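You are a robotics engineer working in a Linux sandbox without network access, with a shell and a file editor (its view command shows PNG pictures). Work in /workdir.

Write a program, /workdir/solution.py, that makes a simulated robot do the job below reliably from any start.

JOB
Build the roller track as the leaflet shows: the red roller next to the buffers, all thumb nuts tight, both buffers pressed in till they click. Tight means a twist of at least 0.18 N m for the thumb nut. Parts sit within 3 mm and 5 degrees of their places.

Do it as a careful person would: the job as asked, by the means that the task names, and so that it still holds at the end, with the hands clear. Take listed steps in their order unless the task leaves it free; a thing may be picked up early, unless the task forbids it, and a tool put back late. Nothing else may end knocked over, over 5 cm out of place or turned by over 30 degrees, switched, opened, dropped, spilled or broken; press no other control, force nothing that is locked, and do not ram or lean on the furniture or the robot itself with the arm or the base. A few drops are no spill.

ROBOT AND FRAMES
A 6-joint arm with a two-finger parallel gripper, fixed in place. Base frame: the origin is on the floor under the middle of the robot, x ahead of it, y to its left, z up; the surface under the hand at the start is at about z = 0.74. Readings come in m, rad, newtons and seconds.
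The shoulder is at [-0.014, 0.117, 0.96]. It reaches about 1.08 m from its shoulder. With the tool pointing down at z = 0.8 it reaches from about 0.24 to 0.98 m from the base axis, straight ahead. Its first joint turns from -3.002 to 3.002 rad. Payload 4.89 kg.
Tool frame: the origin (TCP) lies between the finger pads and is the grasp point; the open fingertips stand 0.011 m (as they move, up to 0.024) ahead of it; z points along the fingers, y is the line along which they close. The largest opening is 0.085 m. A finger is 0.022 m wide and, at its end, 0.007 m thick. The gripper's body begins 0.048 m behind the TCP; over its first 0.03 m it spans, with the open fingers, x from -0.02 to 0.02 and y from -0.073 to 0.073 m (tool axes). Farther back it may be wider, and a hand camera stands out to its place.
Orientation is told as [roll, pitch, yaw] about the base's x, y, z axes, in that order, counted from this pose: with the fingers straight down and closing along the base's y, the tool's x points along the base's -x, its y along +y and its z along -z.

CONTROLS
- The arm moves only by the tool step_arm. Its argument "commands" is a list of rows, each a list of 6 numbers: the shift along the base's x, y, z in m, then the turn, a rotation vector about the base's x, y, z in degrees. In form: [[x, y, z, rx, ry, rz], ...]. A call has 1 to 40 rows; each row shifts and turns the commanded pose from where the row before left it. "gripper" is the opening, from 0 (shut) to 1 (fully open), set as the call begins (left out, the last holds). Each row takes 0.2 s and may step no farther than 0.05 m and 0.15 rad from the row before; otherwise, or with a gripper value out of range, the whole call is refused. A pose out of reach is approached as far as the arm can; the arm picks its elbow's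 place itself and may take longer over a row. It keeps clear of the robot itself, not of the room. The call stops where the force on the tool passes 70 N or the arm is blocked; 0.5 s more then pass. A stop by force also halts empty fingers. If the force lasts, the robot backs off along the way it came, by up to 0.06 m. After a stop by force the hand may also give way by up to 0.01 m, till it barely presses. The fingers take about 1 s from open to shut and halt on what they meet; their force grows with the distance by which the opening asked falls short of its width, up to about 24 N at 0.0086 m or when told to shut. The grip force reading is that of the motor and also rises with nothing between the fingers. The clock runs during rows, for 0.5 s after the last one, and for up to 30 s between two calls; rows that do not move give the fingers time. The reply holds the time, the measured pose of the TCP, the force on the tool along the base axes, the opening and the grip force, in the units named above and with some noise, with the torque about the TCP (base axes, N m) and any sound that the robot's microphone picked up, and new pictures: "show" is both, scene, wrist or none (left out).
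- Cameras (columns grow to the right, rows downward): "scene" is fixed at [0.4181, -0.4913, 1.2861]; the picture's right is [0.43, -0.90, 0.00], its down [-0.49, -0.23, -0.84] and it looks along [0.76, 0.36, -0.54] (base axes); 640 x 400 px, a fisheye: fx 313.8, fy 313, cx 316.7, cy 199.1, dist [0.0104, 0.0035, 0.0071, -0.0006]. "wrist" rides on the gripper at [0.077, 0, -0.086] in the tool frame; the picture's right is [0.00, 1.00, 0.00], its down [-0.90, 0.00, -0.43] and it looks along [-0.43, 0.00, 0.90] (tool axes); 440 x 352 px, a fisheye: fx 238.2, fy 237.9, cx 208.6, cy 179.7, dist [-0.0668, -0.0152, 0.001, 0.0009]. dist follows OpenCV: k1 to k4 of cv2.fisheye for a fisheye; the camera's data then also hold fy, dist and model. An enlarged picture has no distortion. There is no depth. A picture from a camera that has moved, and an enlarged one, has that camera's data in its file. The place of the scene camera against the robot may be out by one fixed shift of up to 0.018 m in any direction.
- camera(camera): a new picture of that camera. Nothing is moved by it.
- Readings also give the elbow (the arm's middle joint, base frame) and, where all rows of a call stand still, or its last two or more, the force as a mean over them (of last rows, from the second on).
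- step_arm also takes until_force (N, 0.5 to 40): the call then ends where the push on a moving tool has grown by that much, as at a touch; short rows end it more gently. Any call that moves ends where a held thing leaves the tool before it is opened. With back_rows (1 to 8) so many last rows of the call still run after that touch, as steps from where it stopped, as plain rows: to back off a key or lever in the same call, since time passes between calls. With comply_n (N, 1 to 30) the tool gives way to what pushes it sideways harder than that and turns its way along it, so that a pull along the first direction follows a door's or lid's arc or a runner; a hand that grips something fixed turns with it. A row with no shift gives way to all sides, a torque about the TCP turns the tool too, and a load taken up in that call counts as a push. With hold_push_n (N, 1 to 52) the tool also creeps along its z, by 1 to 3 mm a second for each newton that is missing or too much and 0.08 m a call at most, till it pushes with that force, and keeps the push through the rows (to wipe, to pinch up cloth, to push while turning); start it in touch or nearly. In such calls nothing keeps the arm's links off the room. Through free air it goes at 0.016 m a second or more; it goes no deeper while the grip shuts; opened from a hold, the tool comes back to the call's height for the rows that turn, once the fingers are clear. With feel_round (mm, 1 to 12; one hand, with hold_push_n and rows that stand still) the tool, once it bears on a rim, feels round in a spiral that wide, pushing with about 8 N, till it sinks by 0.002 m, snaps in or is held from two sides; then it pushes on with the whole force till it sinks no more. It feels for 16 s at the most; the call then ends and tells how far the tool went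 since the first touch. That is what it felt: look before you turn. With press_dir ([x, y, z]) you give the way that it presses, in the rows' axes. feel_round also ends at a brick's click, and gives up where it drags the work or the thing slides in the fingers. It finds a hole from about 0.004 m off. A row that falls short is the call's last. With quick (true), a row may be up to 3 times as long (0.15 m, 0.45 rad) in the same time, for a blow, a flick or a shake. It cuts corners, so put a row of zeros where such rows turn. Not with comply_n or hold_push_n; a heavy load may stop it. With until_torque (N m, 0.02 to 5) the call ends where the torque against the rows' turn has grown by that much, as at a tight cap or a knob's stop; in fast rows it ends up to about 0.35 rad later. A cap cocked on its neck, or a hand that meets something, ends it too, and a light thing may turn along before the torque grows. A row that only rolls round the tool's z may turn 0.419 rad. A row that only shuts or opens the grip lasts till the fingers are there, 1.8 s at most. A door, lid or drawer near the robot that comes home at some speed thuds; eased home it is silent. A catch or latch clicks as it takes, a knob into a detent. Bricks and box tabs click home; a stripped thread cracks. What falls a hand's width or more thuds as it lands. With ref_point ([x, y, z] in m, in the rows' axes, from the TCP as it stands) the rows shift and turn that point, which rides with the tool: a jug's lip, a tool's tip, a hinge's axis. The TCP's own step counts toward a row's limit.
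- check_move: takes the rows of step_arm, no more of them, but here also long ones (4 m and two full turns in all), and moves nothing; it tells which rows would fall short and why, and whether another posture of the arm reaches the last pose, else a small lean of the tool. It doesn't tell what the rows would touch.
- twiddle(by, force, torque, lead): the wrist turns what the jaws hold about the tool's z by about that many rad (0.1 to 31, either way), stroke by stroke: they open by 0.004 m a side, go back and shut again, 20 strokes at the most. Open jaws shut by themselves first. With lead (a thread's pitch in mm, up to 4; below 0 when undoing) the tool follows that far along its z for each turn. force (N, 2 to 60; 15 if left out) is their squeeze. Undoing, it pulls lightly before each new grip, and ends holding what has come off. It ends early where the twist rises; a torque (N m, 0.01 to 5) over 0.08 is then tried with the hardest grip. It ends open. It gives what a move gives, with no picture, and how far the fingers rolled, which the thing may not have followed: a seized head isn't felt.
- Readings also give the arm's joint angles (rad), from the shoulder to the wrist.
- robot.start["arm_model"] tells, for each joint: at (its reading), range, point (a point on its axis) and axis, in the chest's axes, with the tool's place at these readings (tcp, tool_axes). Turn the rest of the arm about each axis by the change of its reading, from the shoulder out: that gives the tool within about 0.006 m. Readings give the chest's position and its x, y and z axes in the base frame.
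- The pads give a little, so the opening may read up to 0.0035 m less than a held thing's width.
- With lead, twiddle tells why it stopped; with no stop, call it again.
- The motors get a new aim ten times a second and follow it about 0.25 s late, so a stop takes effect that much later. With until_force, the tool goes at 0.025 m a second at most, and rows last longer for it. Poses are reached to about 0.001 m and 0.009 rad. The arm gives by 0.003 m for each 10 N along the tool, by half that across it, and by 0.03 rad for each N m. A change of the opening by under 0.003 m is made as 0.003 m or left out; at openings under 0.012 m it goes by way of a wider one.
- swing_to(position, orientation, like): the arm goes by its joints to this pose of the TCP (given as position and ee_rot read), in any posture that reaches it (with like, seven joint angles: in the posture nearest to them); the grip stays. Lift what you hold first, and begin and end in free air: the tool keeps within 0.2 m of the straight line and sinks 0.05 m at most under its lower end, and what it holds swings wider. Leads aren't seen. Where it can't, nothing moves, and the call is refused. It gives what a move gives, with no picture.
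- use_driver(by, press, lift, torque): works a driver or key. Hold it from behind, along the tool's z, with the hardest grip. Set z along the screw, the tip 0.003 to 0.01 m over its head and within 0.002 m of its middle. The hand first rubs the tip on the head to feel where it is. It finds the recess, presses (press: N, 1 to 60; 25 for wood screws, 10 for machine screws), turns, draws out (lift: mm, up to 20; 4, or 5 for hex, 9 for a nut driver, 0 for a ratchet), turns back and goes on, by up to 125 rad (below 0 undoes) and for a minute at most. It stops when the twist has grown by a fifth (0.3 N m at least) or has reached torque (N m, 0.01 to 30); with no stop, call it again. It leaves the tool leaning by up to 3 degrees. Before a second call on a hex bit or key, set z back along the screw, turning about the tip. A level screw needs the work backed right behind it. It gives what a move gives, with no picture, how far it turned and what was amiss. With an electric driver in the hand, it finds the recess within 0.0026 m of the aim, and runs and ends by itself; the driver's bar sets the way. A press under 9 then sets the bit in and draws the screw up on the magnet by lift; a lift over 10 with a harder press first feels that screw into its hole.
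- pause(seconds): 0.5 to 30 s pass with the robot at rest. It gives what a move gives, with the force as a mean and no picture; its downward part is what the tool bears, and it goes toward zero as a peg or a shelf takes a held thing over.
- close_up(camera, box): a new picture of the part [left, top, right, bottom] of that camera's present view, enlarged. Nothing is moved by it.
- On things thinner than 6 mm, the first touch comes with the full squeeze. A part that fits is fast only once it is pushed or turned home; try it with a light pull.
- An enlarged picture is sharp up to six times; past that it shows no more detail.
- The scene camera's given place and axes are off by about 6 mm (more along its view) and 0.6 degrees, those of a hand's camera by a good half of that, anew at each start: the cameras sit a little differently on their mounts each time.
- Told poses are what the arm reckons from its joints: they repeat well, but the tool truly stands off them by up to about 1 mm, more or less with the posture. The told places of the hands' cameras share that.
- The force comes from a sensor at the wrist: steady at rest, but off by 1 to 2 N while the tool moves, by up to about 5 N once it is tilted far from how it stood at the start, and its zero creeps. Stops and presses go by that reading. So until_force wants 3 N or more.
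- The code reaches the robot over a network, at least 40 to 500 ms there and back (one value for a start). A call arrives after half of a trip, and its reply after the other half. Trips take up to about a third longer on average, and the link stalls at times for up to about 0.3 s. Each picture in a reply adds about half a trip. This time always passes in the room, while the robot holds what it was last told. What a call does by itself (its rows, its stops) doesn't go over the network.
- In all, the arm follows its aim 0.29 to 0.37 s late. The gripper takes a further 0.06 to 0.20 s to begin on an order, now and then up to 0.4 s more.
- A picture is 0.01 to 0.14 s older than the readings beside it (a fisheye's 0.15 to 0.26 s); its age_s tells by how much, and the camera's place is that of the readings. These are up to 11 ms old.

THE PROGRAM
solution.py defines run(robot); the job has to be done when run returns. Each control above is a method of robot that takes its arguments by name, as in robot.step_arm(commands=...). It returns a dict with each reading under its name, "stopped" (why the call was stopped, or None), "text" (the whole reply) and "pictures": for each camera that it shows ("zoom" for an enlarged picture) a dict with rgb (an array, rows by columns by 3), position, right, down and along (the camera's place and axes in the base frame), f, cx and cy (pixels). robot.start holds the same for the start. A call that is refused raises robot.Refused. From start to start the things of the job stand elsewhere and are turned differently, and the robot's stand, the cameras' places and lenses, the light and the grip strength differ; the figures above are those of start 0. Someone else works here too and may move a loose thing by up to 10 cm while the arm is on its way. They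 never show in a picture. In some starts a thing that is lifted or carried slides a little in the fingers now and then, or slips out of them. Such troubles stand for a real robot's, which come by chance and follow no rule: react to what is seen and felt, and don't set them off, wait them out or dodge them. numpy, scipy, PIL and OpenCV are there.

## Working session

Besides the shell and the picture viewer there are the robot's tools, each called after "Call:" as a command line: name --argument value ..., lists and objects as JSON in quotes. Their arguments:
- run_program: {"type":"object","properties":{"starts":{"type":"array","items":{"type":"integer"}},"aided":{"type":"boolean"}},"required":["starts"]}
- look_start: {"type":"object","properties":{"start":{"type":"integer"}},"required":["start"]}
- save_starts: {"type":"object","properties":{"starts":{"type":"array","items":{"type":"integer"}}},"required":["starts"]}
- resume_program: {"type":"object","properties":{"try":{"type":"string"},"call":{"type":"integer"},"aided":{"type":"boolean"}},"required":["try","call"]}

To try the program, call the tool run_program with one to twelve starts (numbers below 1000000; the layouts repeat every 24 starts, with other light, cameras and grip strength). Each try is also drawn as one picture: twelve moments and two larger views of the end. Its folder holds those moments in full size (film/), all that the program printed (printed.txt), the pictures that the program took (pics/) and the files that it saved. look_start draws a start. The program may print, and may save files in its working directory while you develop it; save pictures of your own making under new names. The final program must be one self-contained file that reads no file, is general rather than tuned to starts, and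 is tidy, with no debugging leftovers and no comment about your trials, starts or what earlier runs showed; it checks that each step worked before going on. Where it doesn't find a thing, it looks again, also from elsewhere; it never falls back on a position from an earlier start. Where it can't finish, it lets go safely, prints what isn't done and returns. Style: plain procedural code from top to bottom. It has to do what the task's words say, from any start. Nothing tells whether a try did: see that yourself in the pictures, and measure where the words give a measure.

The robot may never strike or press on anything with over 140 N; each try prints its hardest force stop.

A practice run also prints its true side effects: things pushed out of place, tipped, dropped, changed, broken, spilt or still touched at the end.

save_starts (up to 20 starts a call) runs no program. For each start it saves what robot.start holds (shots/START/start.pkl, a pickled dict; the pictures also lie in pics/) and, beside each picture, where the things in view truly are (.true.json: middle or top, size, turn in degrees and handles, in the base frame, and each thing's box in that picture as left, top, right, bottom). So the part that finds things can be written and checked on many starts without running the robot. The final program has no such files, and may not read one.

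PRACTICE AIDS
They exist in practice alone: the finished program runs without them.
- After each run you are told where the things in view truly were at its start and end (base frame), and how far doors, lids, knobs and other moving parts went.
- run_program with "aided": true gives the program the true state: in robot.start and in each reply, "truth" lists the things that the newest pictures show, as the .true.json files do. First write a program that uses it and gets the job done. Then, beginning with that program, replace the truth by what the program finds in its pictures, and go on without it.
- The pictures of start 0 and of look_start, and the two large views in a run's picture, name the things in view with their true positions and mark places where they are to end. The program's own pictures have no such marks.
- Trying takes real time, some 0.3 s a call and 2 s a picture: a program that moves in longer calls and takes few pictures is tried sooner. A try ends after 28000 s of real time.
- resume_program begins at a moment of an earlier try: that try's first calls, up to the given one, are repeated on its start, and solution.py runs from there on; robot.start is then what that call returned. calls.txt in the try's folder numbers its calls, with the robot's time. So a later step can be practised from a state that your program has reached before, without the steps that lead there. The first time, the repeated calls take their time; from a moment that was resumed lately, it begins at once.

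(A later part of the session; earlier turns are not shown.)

```bash
cd /workdir && cat src/b_shapes.py src/c_vision.py
```

```text
# ---------------------------------------------------------------- shapes

def box(low, high):
    return np.array([[x, y, z] for x in (low[0], high[0]) for y in (low[1], high[1]) for z in (low[2], high[2])])


def lathe(axis, profile, centre=(0, 0, 0), sides=48):
    """The corners of a round body about the x or z axis, from (place along the axis, radius) pairs."""
    angles = np.arange(sides) * 2 * np.pi / sides
    rings = [np.c_[np.full(sides, at), radius * np.cos(angles), radius * np.sin(angles)] for at, radius in profile]
    return np.roll(np.vstack(rings), -'xyz'.index(axis) // 2, axis=1) + centre


def flat_rim(centre, radius, up=1, way=-1):
    """A round edge on a face that looks up or down: points, the face's normals, and the ways into the dark."""
    ring = lathe('z', [(0, 1.0)], sides=36)
    return np.stack([centre + radius * ring, np.tile([0, 0, up], (36, 1)), way * ring])


def cap_rim(x):
    """The edge between a roller's tube and its black end cap, in the same form."""
    ring = lathe('x', [(0, 1.0)], sides=96)
    return np.stack([[x, 0, 0] + 0.015 * ring, ring, np.tile([np.sign(x), 0, 0], (96, 1))])


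def patch(length, width, ends=0.15):
    """What a part looks like from above, as (x0, x1, y0, y1, weight) boxes: its colour inside and not around."""
    x, y = length / 2, width / 2
    return [(-x, x, -y, y, 1.0), (-x, x, y + 0.004, y + 0.01, -0.4), (-x, x, -y - 0.01, -y - 0.004, -0.4),
            (x + 0.004, x + 0.01, -y, y, -ends), (-x - 0.01, -x - 0.004, -y, y, -ends)]


def roller(name, colour):
    tube = 'steel' if colour == 'grey' else colour
    pieces = [(tube, lathe('x', [(-0.066, 0.015), (0.066, 0.015)]))]
    for end in (-1, 1):
        pieces += [(None, lathe('x', [(0.0655 * end, 0.015), (0.07 * end, 0.015)])),
                   ('steel', lathe('x', [(0.069 * end, 0.003), (0.083 * end, 0.003)], sides=24))]
    return SimpleNamespace(name=name, colour=colour, pattern=patch(0.132, 0.028), headings=36, height=0.024,
                           pieces=pieces, rims=[('steel', cap_rim(x)) for x in (-0.066, 0.066)], axis=0,
                           rests=[pose((0, 0, 0.015)), pose((0, 0, CRADLE_Z))])


# Each part has its origin in its middle; a round one is round about its axis. Its colour is looked for at height over
# the bench. rests lists the poses in which it may stand or lie there.
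NUT_ON_SIDE, NUT_ON_HEAD = about('y', np.pi / 2), about('y', np.pi)
RAIL_ON_SIDE, RAIL_TOPPLING = about('x', np.pi / 2), about('x', np.radians(35))
LIFTS = (0.004, 0.02, 0.036, 0.052, 0.068)
CRADLE_Z, CRADLE_BAY = 0.026, box((-0.066, -0.038, 0), (0.066, 0.038, 0))
STEEL_ROLLER = roller('steel roller', 'grey')
RED_ROLLER = roller('red roller', 'red')
ROLLERS = (STEEL_ROLLER, RED_ROLLER)
AXLE_ENDS = np.array([[-0.083, 0, 0], [0.083, 0, 0]])
RAIL = SimpleNamespace(name='guide rail', colour='yellow', pattern=patch(0.3, 0.018), headings=120, height=0.008,
                       pieces=[('yellow', box((-0.15, -0.009, -0.008), (0.15, 0.009, 0.008)))], axis=None,
                       rims=[('yellow', flat_rim((x, 0, 0.008 * up), 0.0035, up)) for x in (-0.1, 0.1) for up in (-1, 1)],
                       rests=[pose((0, 0, 0.008)), raised(RAIL_ON_SIDE, 0.009)])
NUT = SimpleNamespace(name='thumb nut', colour='black', pattern=patch(0.024, 0.024, 0.4), headings=2, height=0.008,
                      pieces=[('black', lathe('z', [(-0.004, 0.0123), (0.008, 0.0123)])),
                              ('brass', lathe('z', [(-0.008, 0.007), (-0.003, 0.007)]))], axis=2,
                      rims=[('black', flat_rim((0, 0, 0.008), 0.0032)), ('brass', flat_rim((0, 0, -0.008), 0.0032, -1)),
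                            ('brass', flat_rim((0, 0, -0.008), 0.007, -1, 1))],
                      rests=[pose((0, 0, 0.008)), raised(NUT_ON_HEAD, 0.008),
                             *(raised(about('z', k * np.pi / 4) @ NUT_ON_SIDE, 0.0125) for k in range(8))])
BUFFER = SimpleNamespace(name='buffer', colour='orange', pattern=patch(0.044, 0.019), headings=18, height=0.01,
                         pieces=[('orange', lathe('x', [(0.0228, 0.0081), (0.016, 0.01), (-0.0228, 0.01)])),
                                 ('grey', lathe('x', [(-0.0225, 0.003), (-0.033, 0.003), (-0.0343, 0.002)]))],
                         axis=0, rims=[], rests=[pose((0, 0, 0.01)), pose((0, 0, 0.01), (0, 0, np.pi)),
                                                 pose((0, 0, 0.0375), (0, -np.pi / 2, 0))])

# The frame and the leaflet have their origins on the bench. The frame's x points to the buffers.
SLOT_X, SLOT_Z = (-0.125, -0.075, -0.025, 0.025, 0.075, 0.125), 0.036
STUD_X, STUD_Y, STUD_TOP, RAIL_Z = 0.1, 0.081, 0.07, 0.052
SOCKET_X, SOCKET_Y, SOCKET_Z = 0.1625, 0.036, 0.024
THREAD_RUN, NUT_TWIST = 0.0055, 0.26
FRAME_SIZE = np.array([0.35, 0.18])
ROUND_FRAME = FRAME_SIZE / 2 + 0.06
FRAME = SimpleNamespace(name='frame', colour='blue', headings=90, height=0.028, rims=[],
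                        pieces=[('blue', box((-0.175, 0.072, 0.004), (0.175, 0.09, 0.044))),
                                ('blue', box((-0.175, -0.09, 0.004), (0.175, -0.072, 0.044))),
                                ('blue', box((0.15, -0.072, 0.004), (0.175, 0.072, 0.024))),
                                ('blue', box((-0.175, -0.072, 0.004), (-0.15, 0.072, 0.024)))],
                        pattern=[(-0.175, 0.175, 0.072, 0.09, 0.25), (-0.175, 0.175, -0.09, -0.072, 0.25),
                                 (0.15, 0.175, -0.09, 0.09, 0.25), (-0.175, -0.15, -0.09, 0.09, 0.25),
                                 (-0.13, 0.13, -0.05, 0.05, -1.0)])
LEAFLET = SimpleNamespace(name='leaflet', colour='mat', headings=180, height=0.0,
                          pieces=[(None, box((-0.21, -0.097 * (1 - t), 0), (0.21, 0.097 * (1 - t), 0.265 * (t + 0.05))))
                                  for t in np.arange(0, 1, 0.05)],
                          pattern=[(-0.21, 0.21, -0.11, -0.099, 0.5), (-0.21, 0.21, -0.095, -0.084, -0.5),
                                   (-0.21, 0.21, -0.08, 0.05, -1.0), (0.215, 0.235, -0.097, -0.07, 0.25),
                                   (-0.235, -0.215, -0.097, -0.07, 0.25), (0.19, 0.21, -0.097, -0.07, -0.25),
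                                   (-0.21, -0.19, -0.097, -0.07, -0.25)])


# The lower half of a ball that holds one of the wrist's joints.
WRIST_BALL = 0.062 * lathe('z', [(0, 1.0), (-0.7, 0.7), (-1.0, 0.1)], sides=8)


def finger_tip(opening):
    """How far the fingertips stand ahead of the TCP."""
    return np.sqrt(0.0571 ** 2 - (opening / 2 - 0.0058) ** 2) - 0.0327


def hand_pieces(opening):
    """The hand as clouds of points in the tool's axes, each with the room that it wants around it."""
    tip, half = finger_tip(opening), opening / 2
    sections = [(0.011, half, half + 0.0065, tip), (0.011, half, half + 0.0065, tip - 0.038),
                (0.007, half, half + 0.012, tip - 0.005), (0.008, half, half + 0.02, tip - 0.03),
                (0.014, half, half + 0.02, tip - 0.03), (0.018, half - 0.003, half + 0.031, tip - 0.045),
                (0.018, half - 0.003, half + 0.031, tip - 0.045), (0.021, 0.0, 0.062 + 0.13 * opening, -0.068)]
    pieces = []
    for first, second, margin in zip(sections[::2], sections[1::2], (0.004, 0.004, 0.008, 0.012)):
        cloud = np.array([[x, y, z] for thick, inner, outer, z in np.linspace(first, second, 5)
                          for x in (-thick, 0, thick) for y in np.linspace(inner, outer, 3)])
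        pieces += [(cloud, margin), (cloud * [1, -1, 1], margin)]
    pieces.append((np.vstack([box((-0.021, -y, -0.078), (0.021, y, -0.05)) for y in (0.0, 0.02, 0.04)]), 0.012))
    pieces.append((lathe('z', [(z, 0.042) for z in np.arange(-0.08, -0.2, -0.025)], sides=16), 0.02))
    pieces.append((np.vstack([box((x, -0.02, -0.122), (x + 0.035, 0.02, -0.083)) for x in (0.04, 0.075)]), 0.02))
    return pieces


# ---------------------------------------------------------------- pictures

def make_view(job, picture):
    """A picture with its camera's data. The first picture sets the camera's place on the hand and the colour balance."""
    u, _, vt = np.linalg.svd(np.column_stack([picture['right'], picture['down'], picture['along']]))
    rgb = cv2.GaussianBlur(picture['rgb'].astype(np.float32), (0, 0), 0.6)
    if job.gain is None:
        green = (rgb[..., 1] > 1.15 * rgb[..., 0]) & (rgb[..., 1] > 1.08 * rgb[..., 2]) & (rgb[..., 1] > 40)
        job.gain = (MAT_COLOUR / np.median(rgb[green], axis=0)).astype(np.float32)
        job.eye = apply(inverse(job.tool), picture['position'])
    dist = picture.get('dist')
    return SimpleNamespace(told=pose(apply(job.tool, job.eye), u @ vt), rgb=rgb * job.gain, tool=job.tool,
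                           opening=job.width, focal=np.array([picture['f'], picture.get('fy', picture['f'])]),
                           centre=np.array([picture['cx'], picture['cy']]) - (0 if dist is None else 0.5), dist=dist)


def to_pixels(view, points):
    """Where points given in the camera's axes fall in the picture."""
    if view.dist is None:
        return view.centre + view.focal * points[..., :2] / np.maximum(points[..., 2:], 1e-3)
    radius = np.maximum(np.hypot(points[..., 0], points[..., 1]), 1e-9)
    angle = np.minimum(np.arctan2(radius, points[..., 2]), 1.4)
    bent = angle * np.polyval([*view.dist[::-1], 1], angle ** 2)
    return view.centre + view.focal * points[..., :2] * (bent / radius)[..., None]


def project(job, view, points):
    return to_pixels(view, apply(inverse(view.told @ job.mount), points))


def sample(image, pixels):
    """The image at a two-dimensional array of places; zero outside."""
    return cv2.remap(image, pixels.astype(np.float32), None, cv2.INTER_LINEAR)


def has_colour(rgb, colour):
    """How well pixels match one of COLOURS, from 0 to 1."""
    logs = np.log(rgb + 0.02)
    features = logs[..., 0] - logs[..., 1], logs[..., 2] - logs[..., 1], rgb.max(-1)
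    inside = [np.minimum(value - low, high - value) for value, (low, high) in zip(features, COLOURS[colour])]
    return np.clip(0.5 + np.min(inside, axis=0) / 0.06, 0, 1)


def clear_pixels(job, view, load=None):
    """1 where the picture shows the room, 0 where the hand, its load or the lens's rim is in the way."""
    clear = np.ones(view.rgb.shape[:2], np.float32)
    for cloud in [cloud for cloud, _ in hand_pieces(view.opening)[:-2]] + ([] if load is None else [load]):
        hull = cv2.convexHull(np.rint(project(job, view, apply(view.tool, cloud))).astype(np.int32))
        cv2.fillConvexPoly(clear, hull, 0)
        cv2.polylines(clear, [hull], True, 0, int(0.025 * view.focal[0]))
    if view.dist is not None:
        rows, columns = np.indices(clear.shape)
        clear[np.hypot(columns - view.centre[0], rows - view.centre[1]) > 0.92 * view.focal[0]] = 0
    return clear


def snap(job):
    return make_view(job, job.robot.camera(camera='wrist')['pictures']['wrist'])


def zoom(job, points):
    """An enlarged picture of the part of the wrist camera's view that holds the points."""
    lens = job.lens
    pixels = project(job, lens, apply(lens.tool @ inverse(job.tool), points))
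    size = np.array(lens.rgb.shape[1::-1])
    low, high = np.clip(pixels.min(0), 0, size), np.clip(pixels.max(0), 0, size)
    half = np.clip(0.55 * (high - low).max() + 12, 36, size.min() / 2)
    middle = np.clip((low + high) / 2, half, size - half)
    area = [int(value) for value in np.r_[middle - half, middle + half]]
    return make_view(job, job.robot.close_up(camera='wrist', box=area)['pictures']['zoom'])


def viewing_pose(job, point, yaw, tilt, distance, aside=0.0):
    """A tool pose from which the camera sees the point at that distance, clear of the fingers."""
    return hand_pose(point, yaw, tilt) @ pose(-job.eye - distance * unit(np.array([-0.2, aside, 1.0])))


# ---------------------------------------------------------------- finding things

def map_points(z):
    i, j = np.indices(MAP_SHAPE)
    return np.dstack([MAP_CORNER[0] + CELL * i, MAP_CORNER[1] + CELL * j, np.full(MAP_SHAPE, z)])


def to_cells(points):
    return np.clip(np.rint((points[..., :2] - MAP_CORNER) / CELL).astype(int), 0, np.array(MAP_SHAPE) - 1)


def mosaic(job, views, colour, points):
    """How much of a colour the views show at the points, steep views counting most."""
    total, weights = np.zeros((2, *points.shape[:2]), np.float32)
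    for view in views:
        pixels = project(job, view, points)
        steepness = unit(view.told[:3, 3] - points)[..., 2]
        weight = sample(clear_pixels(job, view), pixels) * steepness ** 8
        total += weight * sample(has_colour(view.rgb, colour), pixels)
        weights += weight
    return total / (weights + 0.002)


def search(job, kind, views, near=None, within=0.0, least=0.3):
    """Where the kind's pattern shows on the bench, as (score, pose) pairs, best first."""
    points = map_points(job.table + kind.height)
    size = int(np.hypot(*np.abs(kind.pattern).max(0)[[1, 3]]) / CELL) + 6
    if near is not None:
        low, high = to_cells(near + np.array([[-1], [1]]) * (within + size * CELL))
        points = points[low[0]:high[0] + 1, low[1]:high[1] + 1]
    colours = mosaic(job, views, kind.colour, points)
    i, j = (np.indices((2 * size + 1,) * 2) - size) * CELL
    best, headings = np.full((2, *colours.shape), -1.0)
    for yaw in np.arange(kind.headings) * (2 if kind is LEAFLET else 1) * np.pi / kind.headings:
        x, y = i * np.cos(yaw) + j * np.sin(yaw), j * np.cos(yaw) - i * np.sin(yaw)
        kernel = 0
        for x0, x1, y0, y1, weight in kind.pattern:
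            inside = np.clip(0.5 + np.minimum(np.minimum(x - x0, x1 - x), np.minimum(y - y0, y1 - y)) / CELL, 0, 1)
            kernel = kernel + weight * inside / inside.sum()
        score = cv2.filter2D(colours, -1, kernel, borderType=cv2.BORDER_CONSTANT)
        headings[score > best] = yaw
        best = np.maximum(best, score)
    if near is not None:
        best[np.linalg.norm(points[..., :2] - near[:2], axis=-1) > within] = -1
    else:
        best[~job.bench] = -1
    found = []
    x0, x1, y0, y1, _ = kind.pattern[0]
    while best.max() > least and len(found) < 12:
        cell = np.unravel_index(best.argmax(), best.shape)
        place = pose(points[cell]) @ about('z', headings[cell])
        found.append((best[cell], place))
        local = np.abs(apply(inverse(place), points))
        best[(local[..., 0] < 1.6 * x1) & (local[..., 1] < 1.6 * abs(y1))] = -1
    return found


def outline(kind, eye, step):
    """The edges of a part as seen from eye: points, normals square to the line of sight, colour, whether a rim."""
    ahead = unit(unit(corners(kind) - eye).mean(0))
    across = unit(np.cross(ahead, [0.3, 0.5, 0.1]))
    cones, edges = [], []
    for colour, piece in kind.pieces:
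        seen = (piece - eye) @ np.c_[across, np.cross(ahead, across), ahead]
        flat = (seen[:, :2] / np.maximum(seen[:, 2:], 1e-3)).astype(np.float32)
        first = piece[cv2.convexHull(flat, returnPoints=False)[:, 0]]
        last = np.roll(first, -1, axis=0)
        normals = unit(np.cross(first - eye, last - eye))
        normals *= -np.sign(normals @ (piece.mean(0) - eye))[:, None]
        cones.append(normals)
        run = np.r_[0, np.cumsum(np.linalg.norm(unit(last - eye) - unit(first - eye), axis=1))]
        stops = np.arange(step / 2, run[-1], step)
        side = np.searchsorted(run, stops) - 1
        share = ((stops - run[side]) / np.diff(run)[side])[:, None]
        edges.append((first[side] + share * (last - first)[side], normals[side], colour))
    shown = []
    for own, (points, normals, colour) in zip(cones, edges):
        if colour is not None:
            free = np.ones(len(points), bool)
            for cone in cones:
                free &= cone is own or (unit(points - eye) @ cone.T).max(1) > step / 2
            shown.append((points[free], normals[free], colour, False))
    for colour, (points, faces, ways) in kind.rims:
        normals = unit(np.cross(np.cross(faces, ways), points - eye))
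        normals *= np.sign((normals * ways).sum(1))[:, None]
        facing = (unit(eye - points) * faces).sum(1) > 0.35
        shown.append((points[facing], normals[facing], colour, True))
    return shown


def corners(kind):
    return np.vstack([piece for _, piece in kind.pieces])


def measure_edges(job, kind, place, view, clear, reach):
    """Looks along the normals of the outline for the real edges.

    Returns rows of point, normal, distance to the edge (NaN where there is none), its blur, and 1 for a telling detail.
    """
    to_camera = inverse(view.told @ job.mount) @ place
    eye = inverse(to_camera)[:3, 3]
    rows = [np.zeros((0, 9))]
    for points, normals, colour, rim in outline(kind, eye, 3 / view.focal[0]):
        if len(points):
            pixels = to_pixels(view, apply(to_camera, points))
            keep = (sample(clear, pixels[None])[0] > 0.99) & (np.minimum(pixels, clear.shape[::-1] - pixels) > 7).all(1)
            points, normals = points[keep], normals[keep]
        if not len(points):
            continue
        pixel = np.linalg.norm(points - eye, axis=1) / view.focal[0]
        count = int(max(2 * reach / np.median(pixel), 4))
        offsets = 0.5 * pixel[:, None] * np.arange(-count - 6, count + 7)
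        line = sample(view.rgb, to_pixels(view, apply(to_camera, points[:, None] + offsets[..., None] * normals[:, None])))
        inner, outer = line[:, :-12], line[:, 12:]
        if rim:
            gate = np.clip((0.8 - outer.max(-1) / (inner.max(-1) + 0.01)) / 0.2, 0, 1) * (outer.max(-1) > 0.005)
            gate = gate * (colour == 'steel' or (has_colour(inner, 'brass') > 0.5) == (colour != 'black'))
        elif colour == 'steel':
            gate = np.where(inner.sum(-1) > outer.sum(-1), 1.0, 0.6) * (outer.max(-1) > 0.005)
        elif colour == 'black':
            gate = (inner.max(-1) < 0.8) * (inner.sum(-1) < 0.85 * outer.sum(-1))
        elif colour == 'blue':
            gate = has_colour(inner, colour) * has_colour(outer / (outer.max(-1, keepdims=True) + 0.01), 'mat')
        else:
            gate = has_colour(inner, colour) * (1 - has_colour(outer, colour)) * (outer.max(-1) > 0.005)
        change = np.linalg.norm(line[:, 7:-5] - line[:, 5:-7], axis=2)
        sharp = np.maximum(change - cv2.blur(change, (21, 1), borderType=cv2.BORDER_REPLICATE), 0)
        strength = np.sqrt(sharp) * gate * (1 - 0.3 * np.linspace(-1, 1, 2 * count + 1) ** 2)
        each = np.arange(len(points))
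        peak = np.clip(strength.argmax(1), 2, 2 * count - 2)
        peak += np.stack([change[each, peak + k] for k in (-1, 0, 1)]).argmax(0) - 1
        before, at, after = (change[each, peak + k] for k in (-1, 0, 1))
        fine = np.clip(0.5 * (before - after) / np.minimum(before - 2 * at + after, -1e-6), -1, 1)
        distance = np.where(strength.max(1) > 0.08, 0.5 * pixel * (peak + fine - count), np.nan)
        blur = pixel + 0.001 * (colour == 'black' and not rim)
        rows.append(np.c_[points, normals, distance, blur, np.full(len(points), rim or colour == 'brass')])
    return np.vstack(rows)


def as_vector(m):
    return np.r_[m[:3, 3], Rotation.from_matrix(m[:3, :3]).as_rotvec()]


def fit(job, kind, guess, views, freedom, reach=0.008, calibrate=False, load=None):
    """Fits a part's outline to the views. freedom says how far it may lie off guess, along and about its own axes.

    With calibrate, the camera's place on the hand is fitted too. Returns the pose and the share of the outline found.
    """
    place = guess
    masks = [clear_pixels(job, view, load) for view in views]
    trust = 1 / np.maximum(np.r_[freedom, np.repeat([0.01, 0.02], 3) * calibrate], 1e-8) ** 2
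    for reach in np.geomspace(reach, 0.0015, 6):
        edges = [measure_edges(job, kind, place, view, clear, reach) for view, clear in zip(views, masks)]
        slopes, gaps, weights = [], [], []
        for view, rows in zip(views, edges):
            rows = rows[~np.isnan(rows[:, 6])]
            points, normals = rows[:, :3], rows[:, 3:6]
            to_camera = inverse(view.told @ job.mount) @ place
            facing = normals @ to_camera[:3, :3].T
            slopes.append(np.c_[normals, np.cross(points, normals), -facing, -np.cross(apply(to_camera, points), facing)])
            gaps.append(rows[:, 6])
            weights.append(20 / (len(rows) + 20) / (0.0001 + 0.25 * rows[:, 7]) ** 2)
        slopes, gaps, weights = np.vstack(slopes), np.concatenate(gaps), np.concatenate(weights)
        gone = np.r_[as_vector(inverse(guess) @ place), as_vector(job.mount) * calibrate]
        step = np.zeros(12)
        for tolerance in (1.0, 0.5, 0.3, 0.3):
            weighted = slopes.T * weights / (1 + ((gaps - slopes @ step) / (tolerance * reach)) ** 2)
            step = np.linalg.solve(weighted @ slopes + np.diag(trust), weighted @ gaps - trust * gone)
        place = place @ pose(step[:3], step[3:6])
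        if calibrate:
            job.mount = job.mount @ pose(step[6:9], step[9:])
    return place, min(share_found(rows) for rows in edges)


def share_found(edges):
    """The share of an outline that a view bears out, allowing for a small error in the camera's told place."""
    normals, gaps, detail = edges[:, 3:6], edges[:, 6], edges[:, 8] > 0
    seen = ~np.isnan(gaps)
    shift = np.linalg.solve(normals[seen].T @ normals[seen] + 3 * np.eye(3), normals[seen].T @ gaps[seen])
    hits = np.abs(gaps - normals @ shift) < 0.0005 + 0.5 * edges[:, 7]
    share = hits.sum() / (len(edges) + 5)
    return min(share, hits[detail].mean() + 0.3) if detail.sum() > 12 else share


def freedom_of(kind, place, leaning):
    """How far a part may be off along and about its own axes: in every way if it leans, else only on the level."""
    upright = np.abs(place[2, :3]) > 0.9
    freedom = np.r_[0.03 * (leaning | ~upright), 0.4 * (leaning | upright)]
    if kind.axis is not None:
        freedom[3 + kind.axis] = 0
    return freedom


def identify(job, kind, spot, views):
    """Fits a part to two views of a spot of its colour, resting on the bench or leaning on something. None if it isn't one."""
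    sight = np.mean([view.told[:3, 3] for view in views], axis=0) - spot[:3, 3]
    trials = [(along, 0, 0) for along in (0, 0.012, -0.012, 0.024, -0.024)]
    trials += [(0, lift, slope) for slope in ((0, 0.4, -0.4) if kind.axis == 0 else [0]) for lift in LIFTS]
    best, most = None, 0.0
    for along, lift, slope in trials:
        for rest in kind.rests:
            guess = pose(sight * (rest[2, 3] + lift - kind.height) / sight[2]) @ spot
            guess = guess @ pose((along, 0, 0), (0, slope, 0)) @ pose(turn=rest[:3, :3])
            place, share = fit(job, kind, guess, views, freedom_of(kind, guess, lift > 0))
            merit = share - 0.1 * (lift > 0) - 0.3 * (place[2, 2] < 0.7)
            if share > 0.55 and merit > most:
                best, most = SimpleNamespace(kind=kind, place=place, leaning=lift > 0, views=views, share=share), merit
        if best and best.share > 0.77:
            break
    return best
```

```bash
cd /workdir && cat dev/hook.py dev/inject.py dev/exp5.py dev/ed.py dev/aft.sh dev/lg.sh dev/odd.sh; ls runs | tail -30
```

```text
# ======== development logging (not part of the final program)
import pickle, time, traceback
np.set_printoptions(precision=2, suppress=True, linewidth=220)
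_LOG = open('log.txt', 'w'); _S = dict(n=0, clock=0, fits=[], truth={}, calls=0)
def _w(*a): print('%6.1f c%d' % (_S['clock'], _S['calls']), *a, file=_LOG); _LOG.flush()
def _vec(m): v = as_vector(m); return np.r_[v[:3] * 1e3, np.degrees(v[3:])]
def _wrap(name, after):
    f = globals()[name]
    def g(*a, **k):
        r = f(*a, **k); after(r, *a, **k); return r
    globals()[name] = g
_KN = {'stopped', 'text', 'clock', 'position', 'ee_rot', 'contact_force', 'torque', 'grip_width', 'gripper_force', 'joint angles', 'elbow', 'chest position', 'chest axes', 'truth', 'pictures', 'arm_model', 'mean force', "joints allow a turn about the tool's z of"}
def _note(r, job, reply):
    _S['clock'] = reply['clock']; _S['job'] = job
    extra = {k: v for k, v in reply.items() if k not in _KN and 'stopped' not in k}
    odd = [l for l in reply['text'].split('\n') if ':' not in l and l.strip()]
    if 'hold_push_n' in _S.get('args', {}): _w('   pushed', reply['position'], reply['contact_force'])
    if reply['stopped'] or extra or odd: _w('   reply', (reply['stopped'] or '').replace("the force on the tool changed by as much as was asked; the commanded pose now lies on the row's line, as far along as the tool got", 'FORCE')[:150], extra, odd, reply['position'], reply['contact_force'], reply['grip_width'])
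_wrap('note', _note)
def _view(r, job, picture): _S['n'] += 1; r.n = _S['calls']; r.raw = picture['rgb']
_wrap('make_view', _view)
def _fit(r, job, kind, guess, views, freedom, reach=0.008, calibrate=False, load=None):
    who = traceback.extract_stack()[-3].name
    if who == 'identify': return
    _w('  fit', len(_S['fits']), who, getattr(kind, 'name', 'assembly'), 'share %.2f' % r[1], 'moved', _vec(inverse(guess) @ r[0]), 'at', r[0][:3, 3] * 1e3, *(['mount', _vec(job.mount)] if calibrate else []))
    _S['fits'].append(dict(who=who, kind=getattr(kind, 'name', None) or kind.pieces, guess=guess, place=r[0], share=r[1], freedom=freedom, reach=reach, load=load, mount=job.mount, table=job.table, views=[v.n for v in views]))
    for v in views: _S.setdefault('views', {})[v.n] = {k: x for k, x in vars(v).items() if k not in ('rgb', 'raw')}
_wrap('fit', _fit)
def _ident(r, job, kind, spot, views):
    _w('  fit', len(_S['fits']), 'identify', kind.name, *(['NONE', spot[:3, 3] * 1e3] if r is None else ['share %.2f' % r.share, 'leaning' * r.leaning, 'up %.0f' % np.degrees(np.arccos(np.clip(r.place[2, 2], -1, 1))), 'at', r.place[:3, 3] * 1e3]))
    _S['fits'].append(dict(who='identify', kind=kind.name, guess=spot, place=r.place if r else spot, share=r.share if r else 0, load=None, mount=job.mount, table=job.table, views=[v.n for v in views]))
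    for v in views: _S.setdefault('views', {})[v.n] = {k: x for k, x in vars(v).items() if k not in ('rgb', 'raw')}
_wrap('identify', _ident)
_wrap('search', lambda r, job, kind, views, *a, **k: _w('  search', kind.name, len(views), ' '.join('%.2f@%.3f,%.3f' % (s, *p[:2, 3]) for s, p in r[:8])))
def _grasp(r, job, part):
    h, p = r
    if h is None: return _w('  no grasp')
    t = p @ h.tool
    _w('  grasp cost %.2f crowd %.2f open %.0f final %s tilt %.0f r %.3f spare %.3f' % (h.cost, crowding(job, t, hand_pieces(h.opening)), h.opening * 1e3, h.final, np.degrees(np.arccos(min(1, -t[2, 2]))), polar(job, p[:3, 3])[1], posture(job, t).spare), _vec(h.tool @ pose(turn=FINGERS_DOWN)))
_wrap('plan_grasp', _grasp)
_wrap('descend', lambda r, job, goal, *a: _w('  descend', 'free' if r else 'TOUCH', 'off', (job.tool - goal)[:3, 3] * 1e3, _vec(inverse(goal) @ job.tool)[3:]))
_wrap('set_opening', lambda r, job, w: w == 0 and _w('  shut', job.width))
_wrap('pick', lambda r, job, part: _w(' pick', part.kind.name, r, job.width))
for _n in ('put_down', 'survey', 'lower_home', 'press_home', 'check_seat', 'find_frame'): _wrap(_n, lambda r, job, *a, _n=_n, **k: _w(' ' + _n, r))
_wrap('travel', lambda r, job, goal: r or _w('  TRAVEL SHORT', (job.tool - goal)[:3, 3] * 1e3))
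_move = move
def move(job, poses, *a, **k):
    if job.held and job.held.kind in (NUT, BUFFER) and len(poses) > 2: _w('  carry', len(poses), 'over', sum(on_frame(job, m[:3, 3], 0.0) for m in poses))
    return _move(job, poses, *a, **k)
_wrap('do_step', lambda r, job, step: _w('STEP', step.kind.name, step.done))
class _Robot:
    def __init__(s, r): s.r = r; s.start = r.start; s.Refused = r.Refused
    def __getattr__(s, n):
        def f(**k):
            _S['calls'] += 1; _S['args'] = k; r = getattr(s.r, n)(**k)
            if r.get('truth') and r.get('pictures'): _S['last_truth'] = r['truth']
            return r
        return f
_run = run
def run(robot):
    try: _run(_Robot(robot))
    finally:
        job = _S['job']
        pickle.dump(dict(ncalls=_S['calls'], fits=_S['fits'], views=_S.get('views'), gain=job.gain, heights=job.heights.astype(np.float16), frame=job.frame, leaflet=job.leaflet, bench=job.bench, table=job.table), open('dev.pkl', 'wb'))
def _truth(r, job, picture): pass
def _true_near(job, kind, point):
    name = {'buffer': 'rubber buffer'}.get(kind.name, kind.name)
    c = [t for t in _S.get('last_truth') or [] if t['name'] == name]
    return min(c, key=lambda t: np.linalg.norm(np.array(t['centre']) - point)) if c else None
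def _ml(r, job):
    if not job.held: return
    p = job.tool @ job.held.place; t = _true_near(job, job.held.kind, p[:3, 3])
    if t: _w('   true-est in tool axes', job.tool[:3, :3].T @ (np.array(t['centre']) - p[:3, 3]) * 1e3, 'yaw', t['yaw'], 'tilt', t['tilt'], t['foot_top_z'], 'held', _vec(job.held.place @ pose(turn=FINGERS_DOWN)))
_wrap('measure_load', _ml)
def _save(r, job, step):
    if _S.get('saved_survey') != job.surveys:
        _S['saved_survey'] = job.surveys
        pickle.dump([{k: (x.astype(np.float16) if k == 'rgb' else x) for k, x in vars(v).items() if k != 'raw'} for v in job.views], open('views%d.pkl' % job.surveys, 'wb'))
    st = {k: getattr(job, k) for k in ('gain', 'eye', 'mount', 'frame', 'table', 'leaflet', 'bench', 'leads', 'surveys')}
    st['heights'] = job.heights.astype(np.float32); st['done'] = [s.done for s in job.steps]
    import zlib; open('state%d.pkl' % sum(st['done']), 'wb').write(zlib.compress(pickle.dumps(st), 1))
_wrap('do_step', _save)

# drops parts on purpose, in mid-travel
_P = {'thumb nut': 0.45, 'buffer': 0.4, 'guide rail': 0.45, 'steel roller': 0.12, 'red roller': 0.2}
def _armed(r, job, part):
    if 'rng' not in _S: _S['rng'] = np.random.default_rng(int(abs(job.eye[0] * 1e7 + job.gain[0] * 1e8)))
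    step = sum(s.done for s in job.steps)
    _S['armed'] = r and _S.get('dropped') != step and _S['rng'].random() < _P[part.kind.name]
    if _S['armed']: _S['dropped'] = step
_wrap('pick', _armed)
def _step_arm(s, **k):
    job = _S.get('job'); rows = k['commands']
    _S['calls'] += 1; _S['args'] = k
    if _S.get('armed') and job.held and len(rows) > 8 and 'until_force' not in k:
        _S['armed'] = False
        n = int(_S['rng'].integers(1, len(rows) - 5))
        s.r.step_arm(commands=rows[:n]); _S['calls'] += 2
        s.r.step_arm(commands=rows[n:n + 2], gripper=min((job.width + 0.01) / 0.085, 1))
        r = dict(s.r.step_arm(commands=[STILL], gripper=0)); r['stopped'] = 'INJECTED: the held thing left the tool'
        return r
    return s.r.step_arm(**k)
_Robot.step_arm = _step_arm

import zlib
def _restore(job, src, n):
    st = pickle.loads(zlib.decompress(open('/workdir/runs/%s/state%d.pkl' % (src, n), 'rb').read()))
    for step, d in zip(job.steps, st.pop('done')): step.done = d
    vars(job).update(st); job.heights = np.round(job.heights.astype(float), 4)
    job.views = [SimpleNamespace(**{**v, 'rgb': v['rgb'].astype(np.float32)}) for v in pickle.load(open('/workdir/runs/%s/views1.pkl' % src, 'rb'))]
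    job.lens = snap(job); measure_room(job); job.misses = []
def _tell(job, what):
    snap(job)
    t = _true_near(job, RAIL, job.tool[:3, 3])
    _w('TELL', what, t and (t['centre'], t['tilt'], t['yaw']), job.width)
def _exp(robot):
    job = begin(robot); _restore(job, '027_start47', 6)
    job.leads = {'guide rail': []}
    hold = next(h for h in grips_for(RAIL) if h.then is RAIL_TOPPLING)
    job.held = SimpleNamespace(kind=RAIL, place=inverse(hold.tool), width=job.width, hold=hold)
    _tell(job, 'held')
    global release, descend
    d0 = descend
    def descend(job, goal, *a):
        _tell(job, 'above'); r = d0(job, goal, *a); _tell(job, 'touch'); return r
    def release(job, opening):
        _tell(job, 'raised'); job.held = None
        set_opening(job, opening); _tell(job, 'open')
        back = job.tool @ pose((0, 0, -0.015))
        move(job, [back], 0.016); _tell(job, 'back')
        move(job, [raised(back, 0.04)], 0.016); _tell(job, 'up')
    put_down(job)
_run = _exp
def sub(f,a,b,n=1):
    p='/workdir/src/'+[x for x in __import__('os').listdir('/workdir/src') if x.startswith(f)][0]; s=open(p).read()
    assert s.count(a)>=1,('missing',a[:60]); assert n==0 or s.count(a)==n,('count',s.count(a),a[:60])
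    open(p,'w').write(s.replace(a,b))
def func(f,name,new):
    import re
    p='/workdir/src/'+[x for x in __import__('os').listdir('/workdir/src') if x.startswith(f)][0]; s=open(p).read()
    m=re.search(r'^def %s\(.*?(?=^\n\n|\Z)'%name,s,re.S|re.M); assert m,name
    open(p,'w').write(s[:m.start()]+new.strip('\n')+'\n'+s[m.end():])
#!/bin/sh
# usage: aft.sh run_start before after [width] [pattern] -> log around drops
/workdir/dev/lg.sh $1 ${4:-150} "" | grep -v "frame_in_place\|descend free\|leaflet\| shut \|reply stopped in row [0-9]*: FORCE" | grep -B$2 -A$3 "${5:-left the}"
#!/bin/sh
# usage: lg.sh run  -> compact log
sed -e 's/the force on the tool changed by as much as was asked; the commanded pose now lies on the row.s line, as far along as the tool got/FORCE/' -e 's/  */ /g' -e 's/\[ /[/g' -e 's/ \]/]/g' -e 's/{} \[\] //' -e 's/-0\. /0 /g' -e 's/ 0\. / 0 /g' /workdir/runs/${1%/}${3-*}/log.txt | cut -c1-${2:-170}
#!/bin/sh
# usage: odd.sh run -> anomalies
for d in /workdir/runs/$1*; do echo "== $(basename $d)"; /workdir/dev/lg.sh $(basename $d) ${2:-190} "" | grep -E "False|left the|thud|crack|out of reach|TRAVEL|no grasp|survey|blocked|heard|put_down|gave up|nothing|drag|slid" | grep -v "final False\|'heard': 'snap'\| 4.*survey None$"; done
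023_start42
023_start43
024_start38
024_start39
024_start41
024_start43
025_start38
026_start39
027_start44
027_start45
027_start46
027_start47
027_start48
027_start49
027_start50
027_start51
027_start52
027_start53
027_start54
027_start59
028_start47
029_start47
030_start44
030_start45
030_start47
030_start54
030_start55
030_start56
030_start57
030_start58
```

```bash
cd /workdir && dev/aft.sh 030_start47 22 6 200 "thud, thud" | tail -40; echo ......; dev/lg.sh 030_start56 200 "" | grep -n "shut 0.0$\|shut -0\|shut 0.000" | tail -3;  dev/aft.sh 030_start56 14 8 200 "pick buffer False" | head -60
```

```text
1136.5 c453 pick thumb nut True 0.0256
1136.5 c453 carry 41 over 0
1154.2 c458 descend TOUCH off [0.02 -0.27 7.43] [-0.3 -0.08 -0.02]
1157.8 c460 put_down None
1163.2 c462 search thumb nut 1 0.60@0.690,0.023
1168.5 c466 fit 64 identify thumb nut share 0.91 up 90 at [689.38 22.38 752.5]
1168.5 c466 grasp cost 0.00 crowd 0.00 open 40 final False tilt 60 r 0.630 spare 0.185 [-11.01 0 17.08 0 -30. 0.]
1181.6 c470 fit 65 pick thumb nut share 0.97 moved [0 0.51 0.88 -0.4 0 0.] at [689.03 21.43 752.5]
1193.4 c475 pick thumb nut True 0.0248
1193.4 c475 carry 27 over 0
1205.8 c478 descend TOUCH off [0.05 -0.53 7.92] [-0.06 -0.31 0.]
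1209.5 c480 put_down None
1212.6 c482 search thumb nut 1 0.81@0.608,-0.007
1216.8 c486 fit 66 identify thumb nut share 0.96 up 0 at [606.82 -7.26 748.]
1216.8 c486 grasp cost 0.00 crowd 0.00 open 40 final True tilt 0 r 0.547 spare 0.233 [0. 0 19.48 0 0. 0.]
1222.2 c489 fit 67 pick thumb nut share 0.97 moved [0.26 0.01 0 0 0 -0.] at [607.08 -7.32 748.]
1234.2 c494 pick thumb nut True 0.0248
1234.2 c494 carry 30 over 1
1244.7 c498 fit 69 measure_load thumb nut share 0.84 moved [2.31 0.99 0 0 0 0.] at [506.69 -383.99 838.8]
1244.7 c498 true-est in tool axes [3.27 0.22 -2.18] yaw 87.0 tilt 0 [0.833, 0.849] held [-2.42 0 18.78 0 -0.4 0.]
1249.2 c500 descend TOUCH off [0.31 -0.1 8.9] [-0.4 0 0.14]
1249.2 c500 lower_home True
1252.3 c502 reply {'heard': 'thud, thud'} [] [0.5044, -0.3833, 0.8343] [-0.8, -0.6, 0.4] 0.0336
1255.2 c503 reply the jaws are shut, and hold nothing {'fingers rolled': 0.0, 'strokes': 0} [] [0.5044, -0.3833, 0.8344] [-0.4, -0.5, 0.4] 0.0
1264.8 c507 search thumb nut 1 0.83@0.815,0.195 0.82@0.910,0.250 0.49@0.800,0.330
1269.2 c511 fit 70 identify thumb nut share 0.97 up 0 at [813.93 194.58 748.]
1269.2 c511 grasp cost 0.00 crowd 0.00 open 40 final True tilt 0 r 0.779 spare 0.147 [0. 0 19.48 0 0. 0.]
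1275.5 c514 fit 71 pick thumb nut share 0.97 moved [0.16 0.12 0 0. 0 -0.] at [814.09 194.7 748.]
1287.3 c519 pick thumb nut True 0.0256
......
356:1878.3 c596 shut 0.0
368:1920.7 c616 shut 0.0
401:2041.7 c665 shut 0.0
1699.5 c586 lower_home True
1766.4 c587 reply {'fingers rolled': 18.151, 'strokes': 7} [] [0.6385, -0.3846, 0.831] [-0.4, -0.4, -0.3] 0.0381
1832.1 c589 reply {'fingers rolled': 15.708, 'strokes': 6} [] [0.6385, -0.3845, 0.8282] [-0.5, -1.4, 0.2] 0.0381
1870.0 c591 reply the twist at the wrist rose to the torque asked for {'fingers rolled': 3.979, 'strokes': 4} [] [0.6373, -0.3844, 0.83] [0.6, -0.5, 0.9] 0.0381
1876.3 c595 fit 85 look_at_frame assembly share 0.61 moved [-0.14 -0.37 0 0 0 -0.08] at [549.15 -291.99 740.]
1889.9 c601 pushed [0.6379, -0.3846, 0.8399] [0.3, 0.1, 5.2]
1894.1 c603 press_home True
1894.1 c603 check_seat True
1894.1 c603 STEP thumb nut True
1894.1 c603 search buffer 12 0.86@0.980,-0.457 0.83@0.950,-0.527
1898.8 c605 search buffer 1 0.96@0.980,-0.455 0.95@0.947,-0.530
1903.7 c609 fit 86 identify buffer share 0.85 up 0 at [980.46 -456.31 750.]
1903.7 c609 grasp cost 3.17 crowd 0.20 open 72 final False tilt 43 r 1.027 spare 0.037 [-6. -4.48 15.1 21.95 -21.95 88.04]
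1911.2 c612 fit 87 pick buffer share 0.85 moved [0.05 0.17 0 0. 0 -0.29] at [980.61 -456.39 750.04]
1924.9 c618 pick buffer False 0.0723
1927.8 c620 search buffer 1 0.96@0.947,-0.530 0.93@1.043,-0.520
1930.0 c622 search buffer 1 0.95@0.947,-0.530 0.93@1.043,-0.520
1934.0 c626 fit 88 identify buffer share 0.83 up 0 at [947.83 -529.57 750.]
1934.0 c626 grasp cost 2.95 crowd 0.00 open 72 final False tilt 30 r 1.034 spare 0.002 [-6. 2.14 14.47 -11.77 -11.77 -89.44]
1939.1 c629 fit 89 pick buffer share 0.87 moved [-0.08 -0.34 0 0. 0 -0.11] at [948. -529.86 750.09]
1951.1 c634 pick buffer True 0.0519
1951.1 c634 carry 28 over 0
1965.2 c638 descend TOUCH off [0.13 -0.48 7.63] [0.07 -0.01 0.27]
--
2030.4 c660 lower_home True
2039.2 c664 fit 94 look_at_frame assembly share 0.55 moved [-0.18 0.25 0 0 0 0.1] at [549.39 -291.79 740.]
2039.2 c664 search frame 1 0.41@0.540,-0.295 0.15@0.698,-0.280
2039.2 c664 fit 95 look_at_frame assembly share 0.55 moved [-2.19 9.65 0 0 0 -1.05] at [549.37 -291.81 740.]
2053.6 c670 pushed [0.5271, -0.4575, 0.834] [-3.6, 4.3, 29.9]
2053.6 c670 reply {'heard': 'snap'} [] [0.5271, -0.4575, 0.834] [-3.6, 4.3, 29.9] 0.0
2057.7 c672 press_home True
2057.7 c672 check_seat True
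2057.7 c672 STEP buffer True
2089.5 c693 survey None
2089.5 c693 search buffer 11 0.86@1.043,-0.520
2104.2 c695 search buffer 1 0.92@1.043,-0.520
2108.1 c699 fit 96 identify buffer share 0.90 up 0 at [1041.65 -520.84 750.]
2108.1 c699 no grasp
2108.1 c699 pick buffer False 0.06
2143.3 c720 survey None
2143.3 c720 search buffer 11 0.85@1.043,-0.520
2159.4 c722 search buffer 1 0.91@1.043,-0.520
2163.3 c726 fit 97 identify buffer share 0.89 up 0 at [1041.61 -520.83 750.]
2163.3 c726 no grasp
2163.3 c726 pick buffer False 0.06
2195.3 c745 survey None
2195.3 c745 search buffer 10 0.86@1.043,-0.520
2207.9 c747 search buffer 1 0.92@1.043,-0.520
2211.7 c751 fit 98 identify buffer share 0.89 up 0 at [1041.64 -520.49 750.]
2211.7 c751 no grasp
2211.7 c751 pick buffer False 0.06
2250.6 c774 survey None
2250.6 c774 search buffer 12 0.85@1.040,-0.520 0.31@0.532,-0.470
2262.7 c776 search buffer 1 0.96@1.043,-0.520
2266.5 c780 fit 99 identify buffer share 0.88 up 0 at [1041.56 -520.55 750.]
2266.5 c780 no grasp
2266.5 c780 pick buffer False 0.06
2301.6 c801 survey None
2301.6 c801 search buffer 11 0.88@1.040,-0.520 0.31@0.943,1.010
2313.9 c803 search buffer 1 0.95@1.043,-0.520
```

```bash
cd /workdir && for d in runs/030_* runs/024_* ; do dev/lg.sh $(basename $d) 200 "" | grep -A4 "measure_load thumb nut" | grep -E "measure_load|true-est|descend|pushed" | sed -e 's/^[0-9. ]*c[0-9]* //' -e 's/fit [0-9]* measure_load thumb nut//' -e 's/at \[.*//' -e 's/in tool axes//' -e 's/yaw.*held/held/' -e 's/descend TOUCH off/T/' | tr '\n' ' ' | sed 's/ share/\nshare/g' | cut -c1-170; done | head -70
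```

```text
share 0.97 moved [1.71 0.51 0 0 0 -0.]  true-est  [1.15 -0.26 -2.31] held [-1.86 0 19.5 0 0.11 0.] T [0.36 -0.21 5.9] [-0.17 -0.06 -0.11] 
share 0.96 moved [-0.59 0.64 0 0 0. 0.]  true-est  [-0.43 0.08 0.] held [0.45 0 19.6 0 0.11 0.] T [-0.83 0.11 7.7] [0.11 0.11 0.03] 
share 0.94 moved [0.16 0.35 0 0 0 0.]  true-est  [-0.08 -0.22 -0.1] held [0.06 0 19.5 0 0. 0.] T [0.1 -0.03 7.9] [0.11 0.12 0.27] 
share 0.95 moved [-0.33 0.35 0 0 0 -0.]  true-est  [-0.57 -0.22 0.] held [0.38 0 19.3 0 0. 0.] T [-0.57 0.13 7.9] [-0.29 0 -0.04] 

share 0.85 moved [0.14 -0.07 0 0 0 0.]  true-est  [-0.26 -0.53 -0.3] held [0.12 0 19.5 0 0.11 0.] T [0.19 -0.34 9.5] [0.12 -0.17 0.42] 
share 0.80 moved [0.27 -0.01 0 0 0 -0.]  true-est  [-0.14 0.5 0.3] held [-0.55 0 19.7 0 -0.11 0.] T [0.61 0.23 7.6] [0.23 0.17 0.02] 
share 0.97 moved [0.4 -0.06 0 0 0. -0.]  true-est  [-0.53 0.69 0.3] held [-0.08 0 20. 0 0 0.] T [0.47 -0.04 7.4] [-0.29 -0.23 0.16] 
share 0.94 moved [-0.26 0.09 0 0 0 0.]  true-est  [-0.26 -0.05 -0.2] held [0.07 0 19.3 0 -0.29 0.] T [0.28 0.25 7.5] [0. 0.34 -0.17] 

share 0.81 moved [0.32 1.1 0 0 0 0.]  true-est  [1.73 -0.04 -0.3] held [-0.63 0 19.9 0 -0.23 0.] T [0.65 -0.25 7.4] [0.12 -0.11 -0.27] 
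share 0.84 moved [2.31 0.99 0 0 0 0.]  true-est  [3.27 0.22 -2.18] held [-2.42 0 18.78 0 -0.4 0.] T [0.31 -0.1 8.9] [-0.4 0 0.14] 
share 0.89 moved [-0.36 0.95 0 0 0 -0.]  true-est  [0.38 0.17 0.1] held [0.37 0 19.7 0 -0.29 0.] T [-0.57 -0.33 7.4] [-0.17 -0.11 0.04] 
share 0.97 moved [0.26 0.79 0 0 0 0.]  true-est  [0.94 -0.17 -0.11] held [-0.51 0 19.2 0 0 0.] T [-0.34 -0.26 7.6] [-0.23 -0.12 0.06] 

share 0.96 moved [0.53 -0.04 0 0 0. -0.]  true-est  [0.31 0.49 0.3] held [-0.36 0 19.8 0 0 0.] T [0.32 -0.71 7.6] [0.29 -0.17 -0.1] 
share 0.97 moved [0.14 0.3 0 0 0 0.]  true-est  [0.87 -0.36 -0.41] held [-0.34 0 19.4 0 0.23 0.] T [0.35 -0.33 7.5] [-0.11 0.23 -0.06] 
share 0.81 moved [0.28 0.07 0 0 0. -0.]  true-est  [1.08 0.21 0.1] held [-0.36 0 19.4 0 0.11 0.] T [-0.23 -0.6 7.4] [0 0 -0.23] 
share 0.91 moved [1.53 0.02 0 0 0. 0.]  true-est  [0.9 0.02 -0.31] held [-1.2 0 19.81 0 0.29 0.] T [-0.67 -0.81 7.1] [0. 0 0.01] 

share 0.92 moved [0.36 0.36 0 0 0. 0.]  true-est  [0.61 0.31 0.2] held [-1.01 0 19.39 0 -0.4 0.] T [0.24 -0.27 7.6] [0.23 -0.11 0.2] 
share 0.94 moved [0.45 0.46 0 0 0. 0.]  true-est  [1.14 -0.93 -0.6] held [-0.79 0 19.8 0 -0.11 0.] T [-0.11 -0.34 7.3] [0.11 -0.11 0.09] 
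share 0.97 moved [0.04 0.31 0 0 0. -0.]  true-est  [0.57 -0.58 -0.5] held [-0.09 0 19.7 0 0. 0.] T [0.42 0.12 7.5] [0.23 0 0.15] 

share 0.90 moved [-0.27 -0.01 0 0 0. 0.]  true-est  [0.42 -0.48 -0.31] held [0.41 0 19.2 0 0.11 0.] T [-0.19 0.25 7.6] [-0.11 0.11 0.12] 
share 0.92 moved [-0.67 0.08 0 0 0 0.]  true-est  [-0.5 -1.16 0.3] held [1.2 0 19.59 0 0.23 0.] T [-0.18 0.8 7.8] [-0.11 -0.29 0.01] 
share 0.94 moved [0.43 0.2 0 0 0. 0.]  true-est  [0.33 -1.5 0.1] held [0.04 0 19.5 0 0.17 0.] T [0.09 0 7.4] [0.12 -0.11 0.18] 
share 0.95 moved [-0.3 0.32 0 0 0 0.]  true-est  [0.56 -0.47 0.2] held [-0.18 0 19.5 0 -0.11 0.] T [-0.24 -0.04 7.4] [0.4 0 0.39] 

share 0.93 moved [0.42 0.3 0 0 0. 0.]  true-est  [0.68 0.36 0.29] held [-0.56 0 19.21 0 0.52 0.] T [0.71 0.03 7.5] [-0.12 0.11 -0.21] 
share 0.93 moved [-0.03 0.15 0 0 0 -0.]  true-est  [-0.02 -0.13 -0.2] held [-0.67 0 19.2 0 -0.11 0.] T [-0.16 0.39 7.4] [-0.11 -0.11 -0.05] 
share 0.97 moved [0.68 0.15 0 0 0 -0.]  true-est  [0.62 0.5 0.] held [-0.68 0 19.7 0 0.23 0.] T [0.35 0.49 7.5] [-0.4 -0.17 0.07] 
share 0.96 moved [-0.19 0.21 0 0 0 0.]  true-est  [0.21 -0.32 0.2] held [-0.27 0 19.5 0 -0.29 0.] T [0.27 0.26 7.5] [-0.52 -0.06 -0.06] 

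share 0.97 moved [0.01 0.42 0 0 0 0.]  true-est  [0.32 -0.31 -0.3] held [-0.14 0 19.7 0 0.11 0.] T [0.62 -0.02 7.6] [-0.11 -0.11 0.19] 
share 0.97 moved [-0.28 0.2 0 0 0 0.]  true-est  [-0.36 -0.36 0.2] held [0.23 0 19. 0 -0.23 0.] T [0.58 0.18 7.9] [0 0.06 0.03] 
share 0.89 moved [0.53 0.05 0 0 0. -0.]  true-est  [0.01 -0.38 -0.4] held [-0.5 0 19.7 0 0.11 0.] T [0.41 0.12 7.7] [0.29 0.11 -0.24] 
share 0.92 moved [0.67 0.26 0 0 0 -0.]  true-est  [0.58 0.35 -0.2] held [-0.16 0 19.3 0 0. 0.] T [0.12 0.2 7.8] [0.11 0.23 -0.] 
```

```bash
cd /workdir && ls runs/030_start56 | head -30; sed -n '608,622p' runs/030_start56/calls.txt | cut -c1-260; dev/lg.sh 030_start56 200 "" | grep -A6 "fit 87 pick"; cat dev/show.py | head -40
```

```text
calls.txt
dev.pkl
film
film.png
log.txt
pics
printed.txt
solution.py
state1.pkl
state10.pkl
state11.pkl
state12.pkl
state13.pkl
state2.pkl
state3.pkl
state4.pkl
state5.pkl
state6.pkl
state7.pkl
state8.pkl
state9.pkl
views1.pkl
views13.pkl
608 1903.9 s camera
609 1904.2 s close_up
610 1906.8 s step_arm
611 1911.2 s step_arm
612 1911.4 s close_up
613 1914.5 s step_arm
614 1916.5 s step_arm
615 1918.7 s step_arm
616 1920.7 s step_arm
617 1922.7 s step_arm
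618 1924.9 s step_arm
619 1927.8 s step_arm
620 1927.9 s camera
621 1930.0 s step_arm
622 1930.2 s camera
1911.2 c612 fit 87 pick buffer share 0.85 moved [0.05 0.17 0 0. 0 -0.29] at [980.61 -456.39 750.04]
1918.7 c615 descend free off [-0.04 -0.34 -0.08] [0.02 0.08 0.34]
1920.7 c616 shut 0.0
1924.9 c618 pick buffer False 0.0723
1927.8 c620 search buffer 1 0.96@0.947,-0.530 0.93@1.043,-0.520
1930.0 c622 search buffer 1 0.95@0.947,-0.530 0.93@1.043,-0.520
1934.0 c626 fit 88 identify buffer share 0.83 up 0 at [947.83 -529.57 750.]
exec(open('/workdir/dev/lib.py').read())
ims=[]
for a in sys.argv[2:]:
    if ':' in a: R=loadrun(a.split(':')[0]); a=a.split(':')[1]
    F=getfit(R,int(a))
    for im in drawfit(F):
        cv2.putText(im,'%s %s %.2f'%(a,F.who,F.share),(4,14),0,0.5,(255,255,255),1); ims.append(im)
sheet(ims,cols=int(sys.argv[1]))
```

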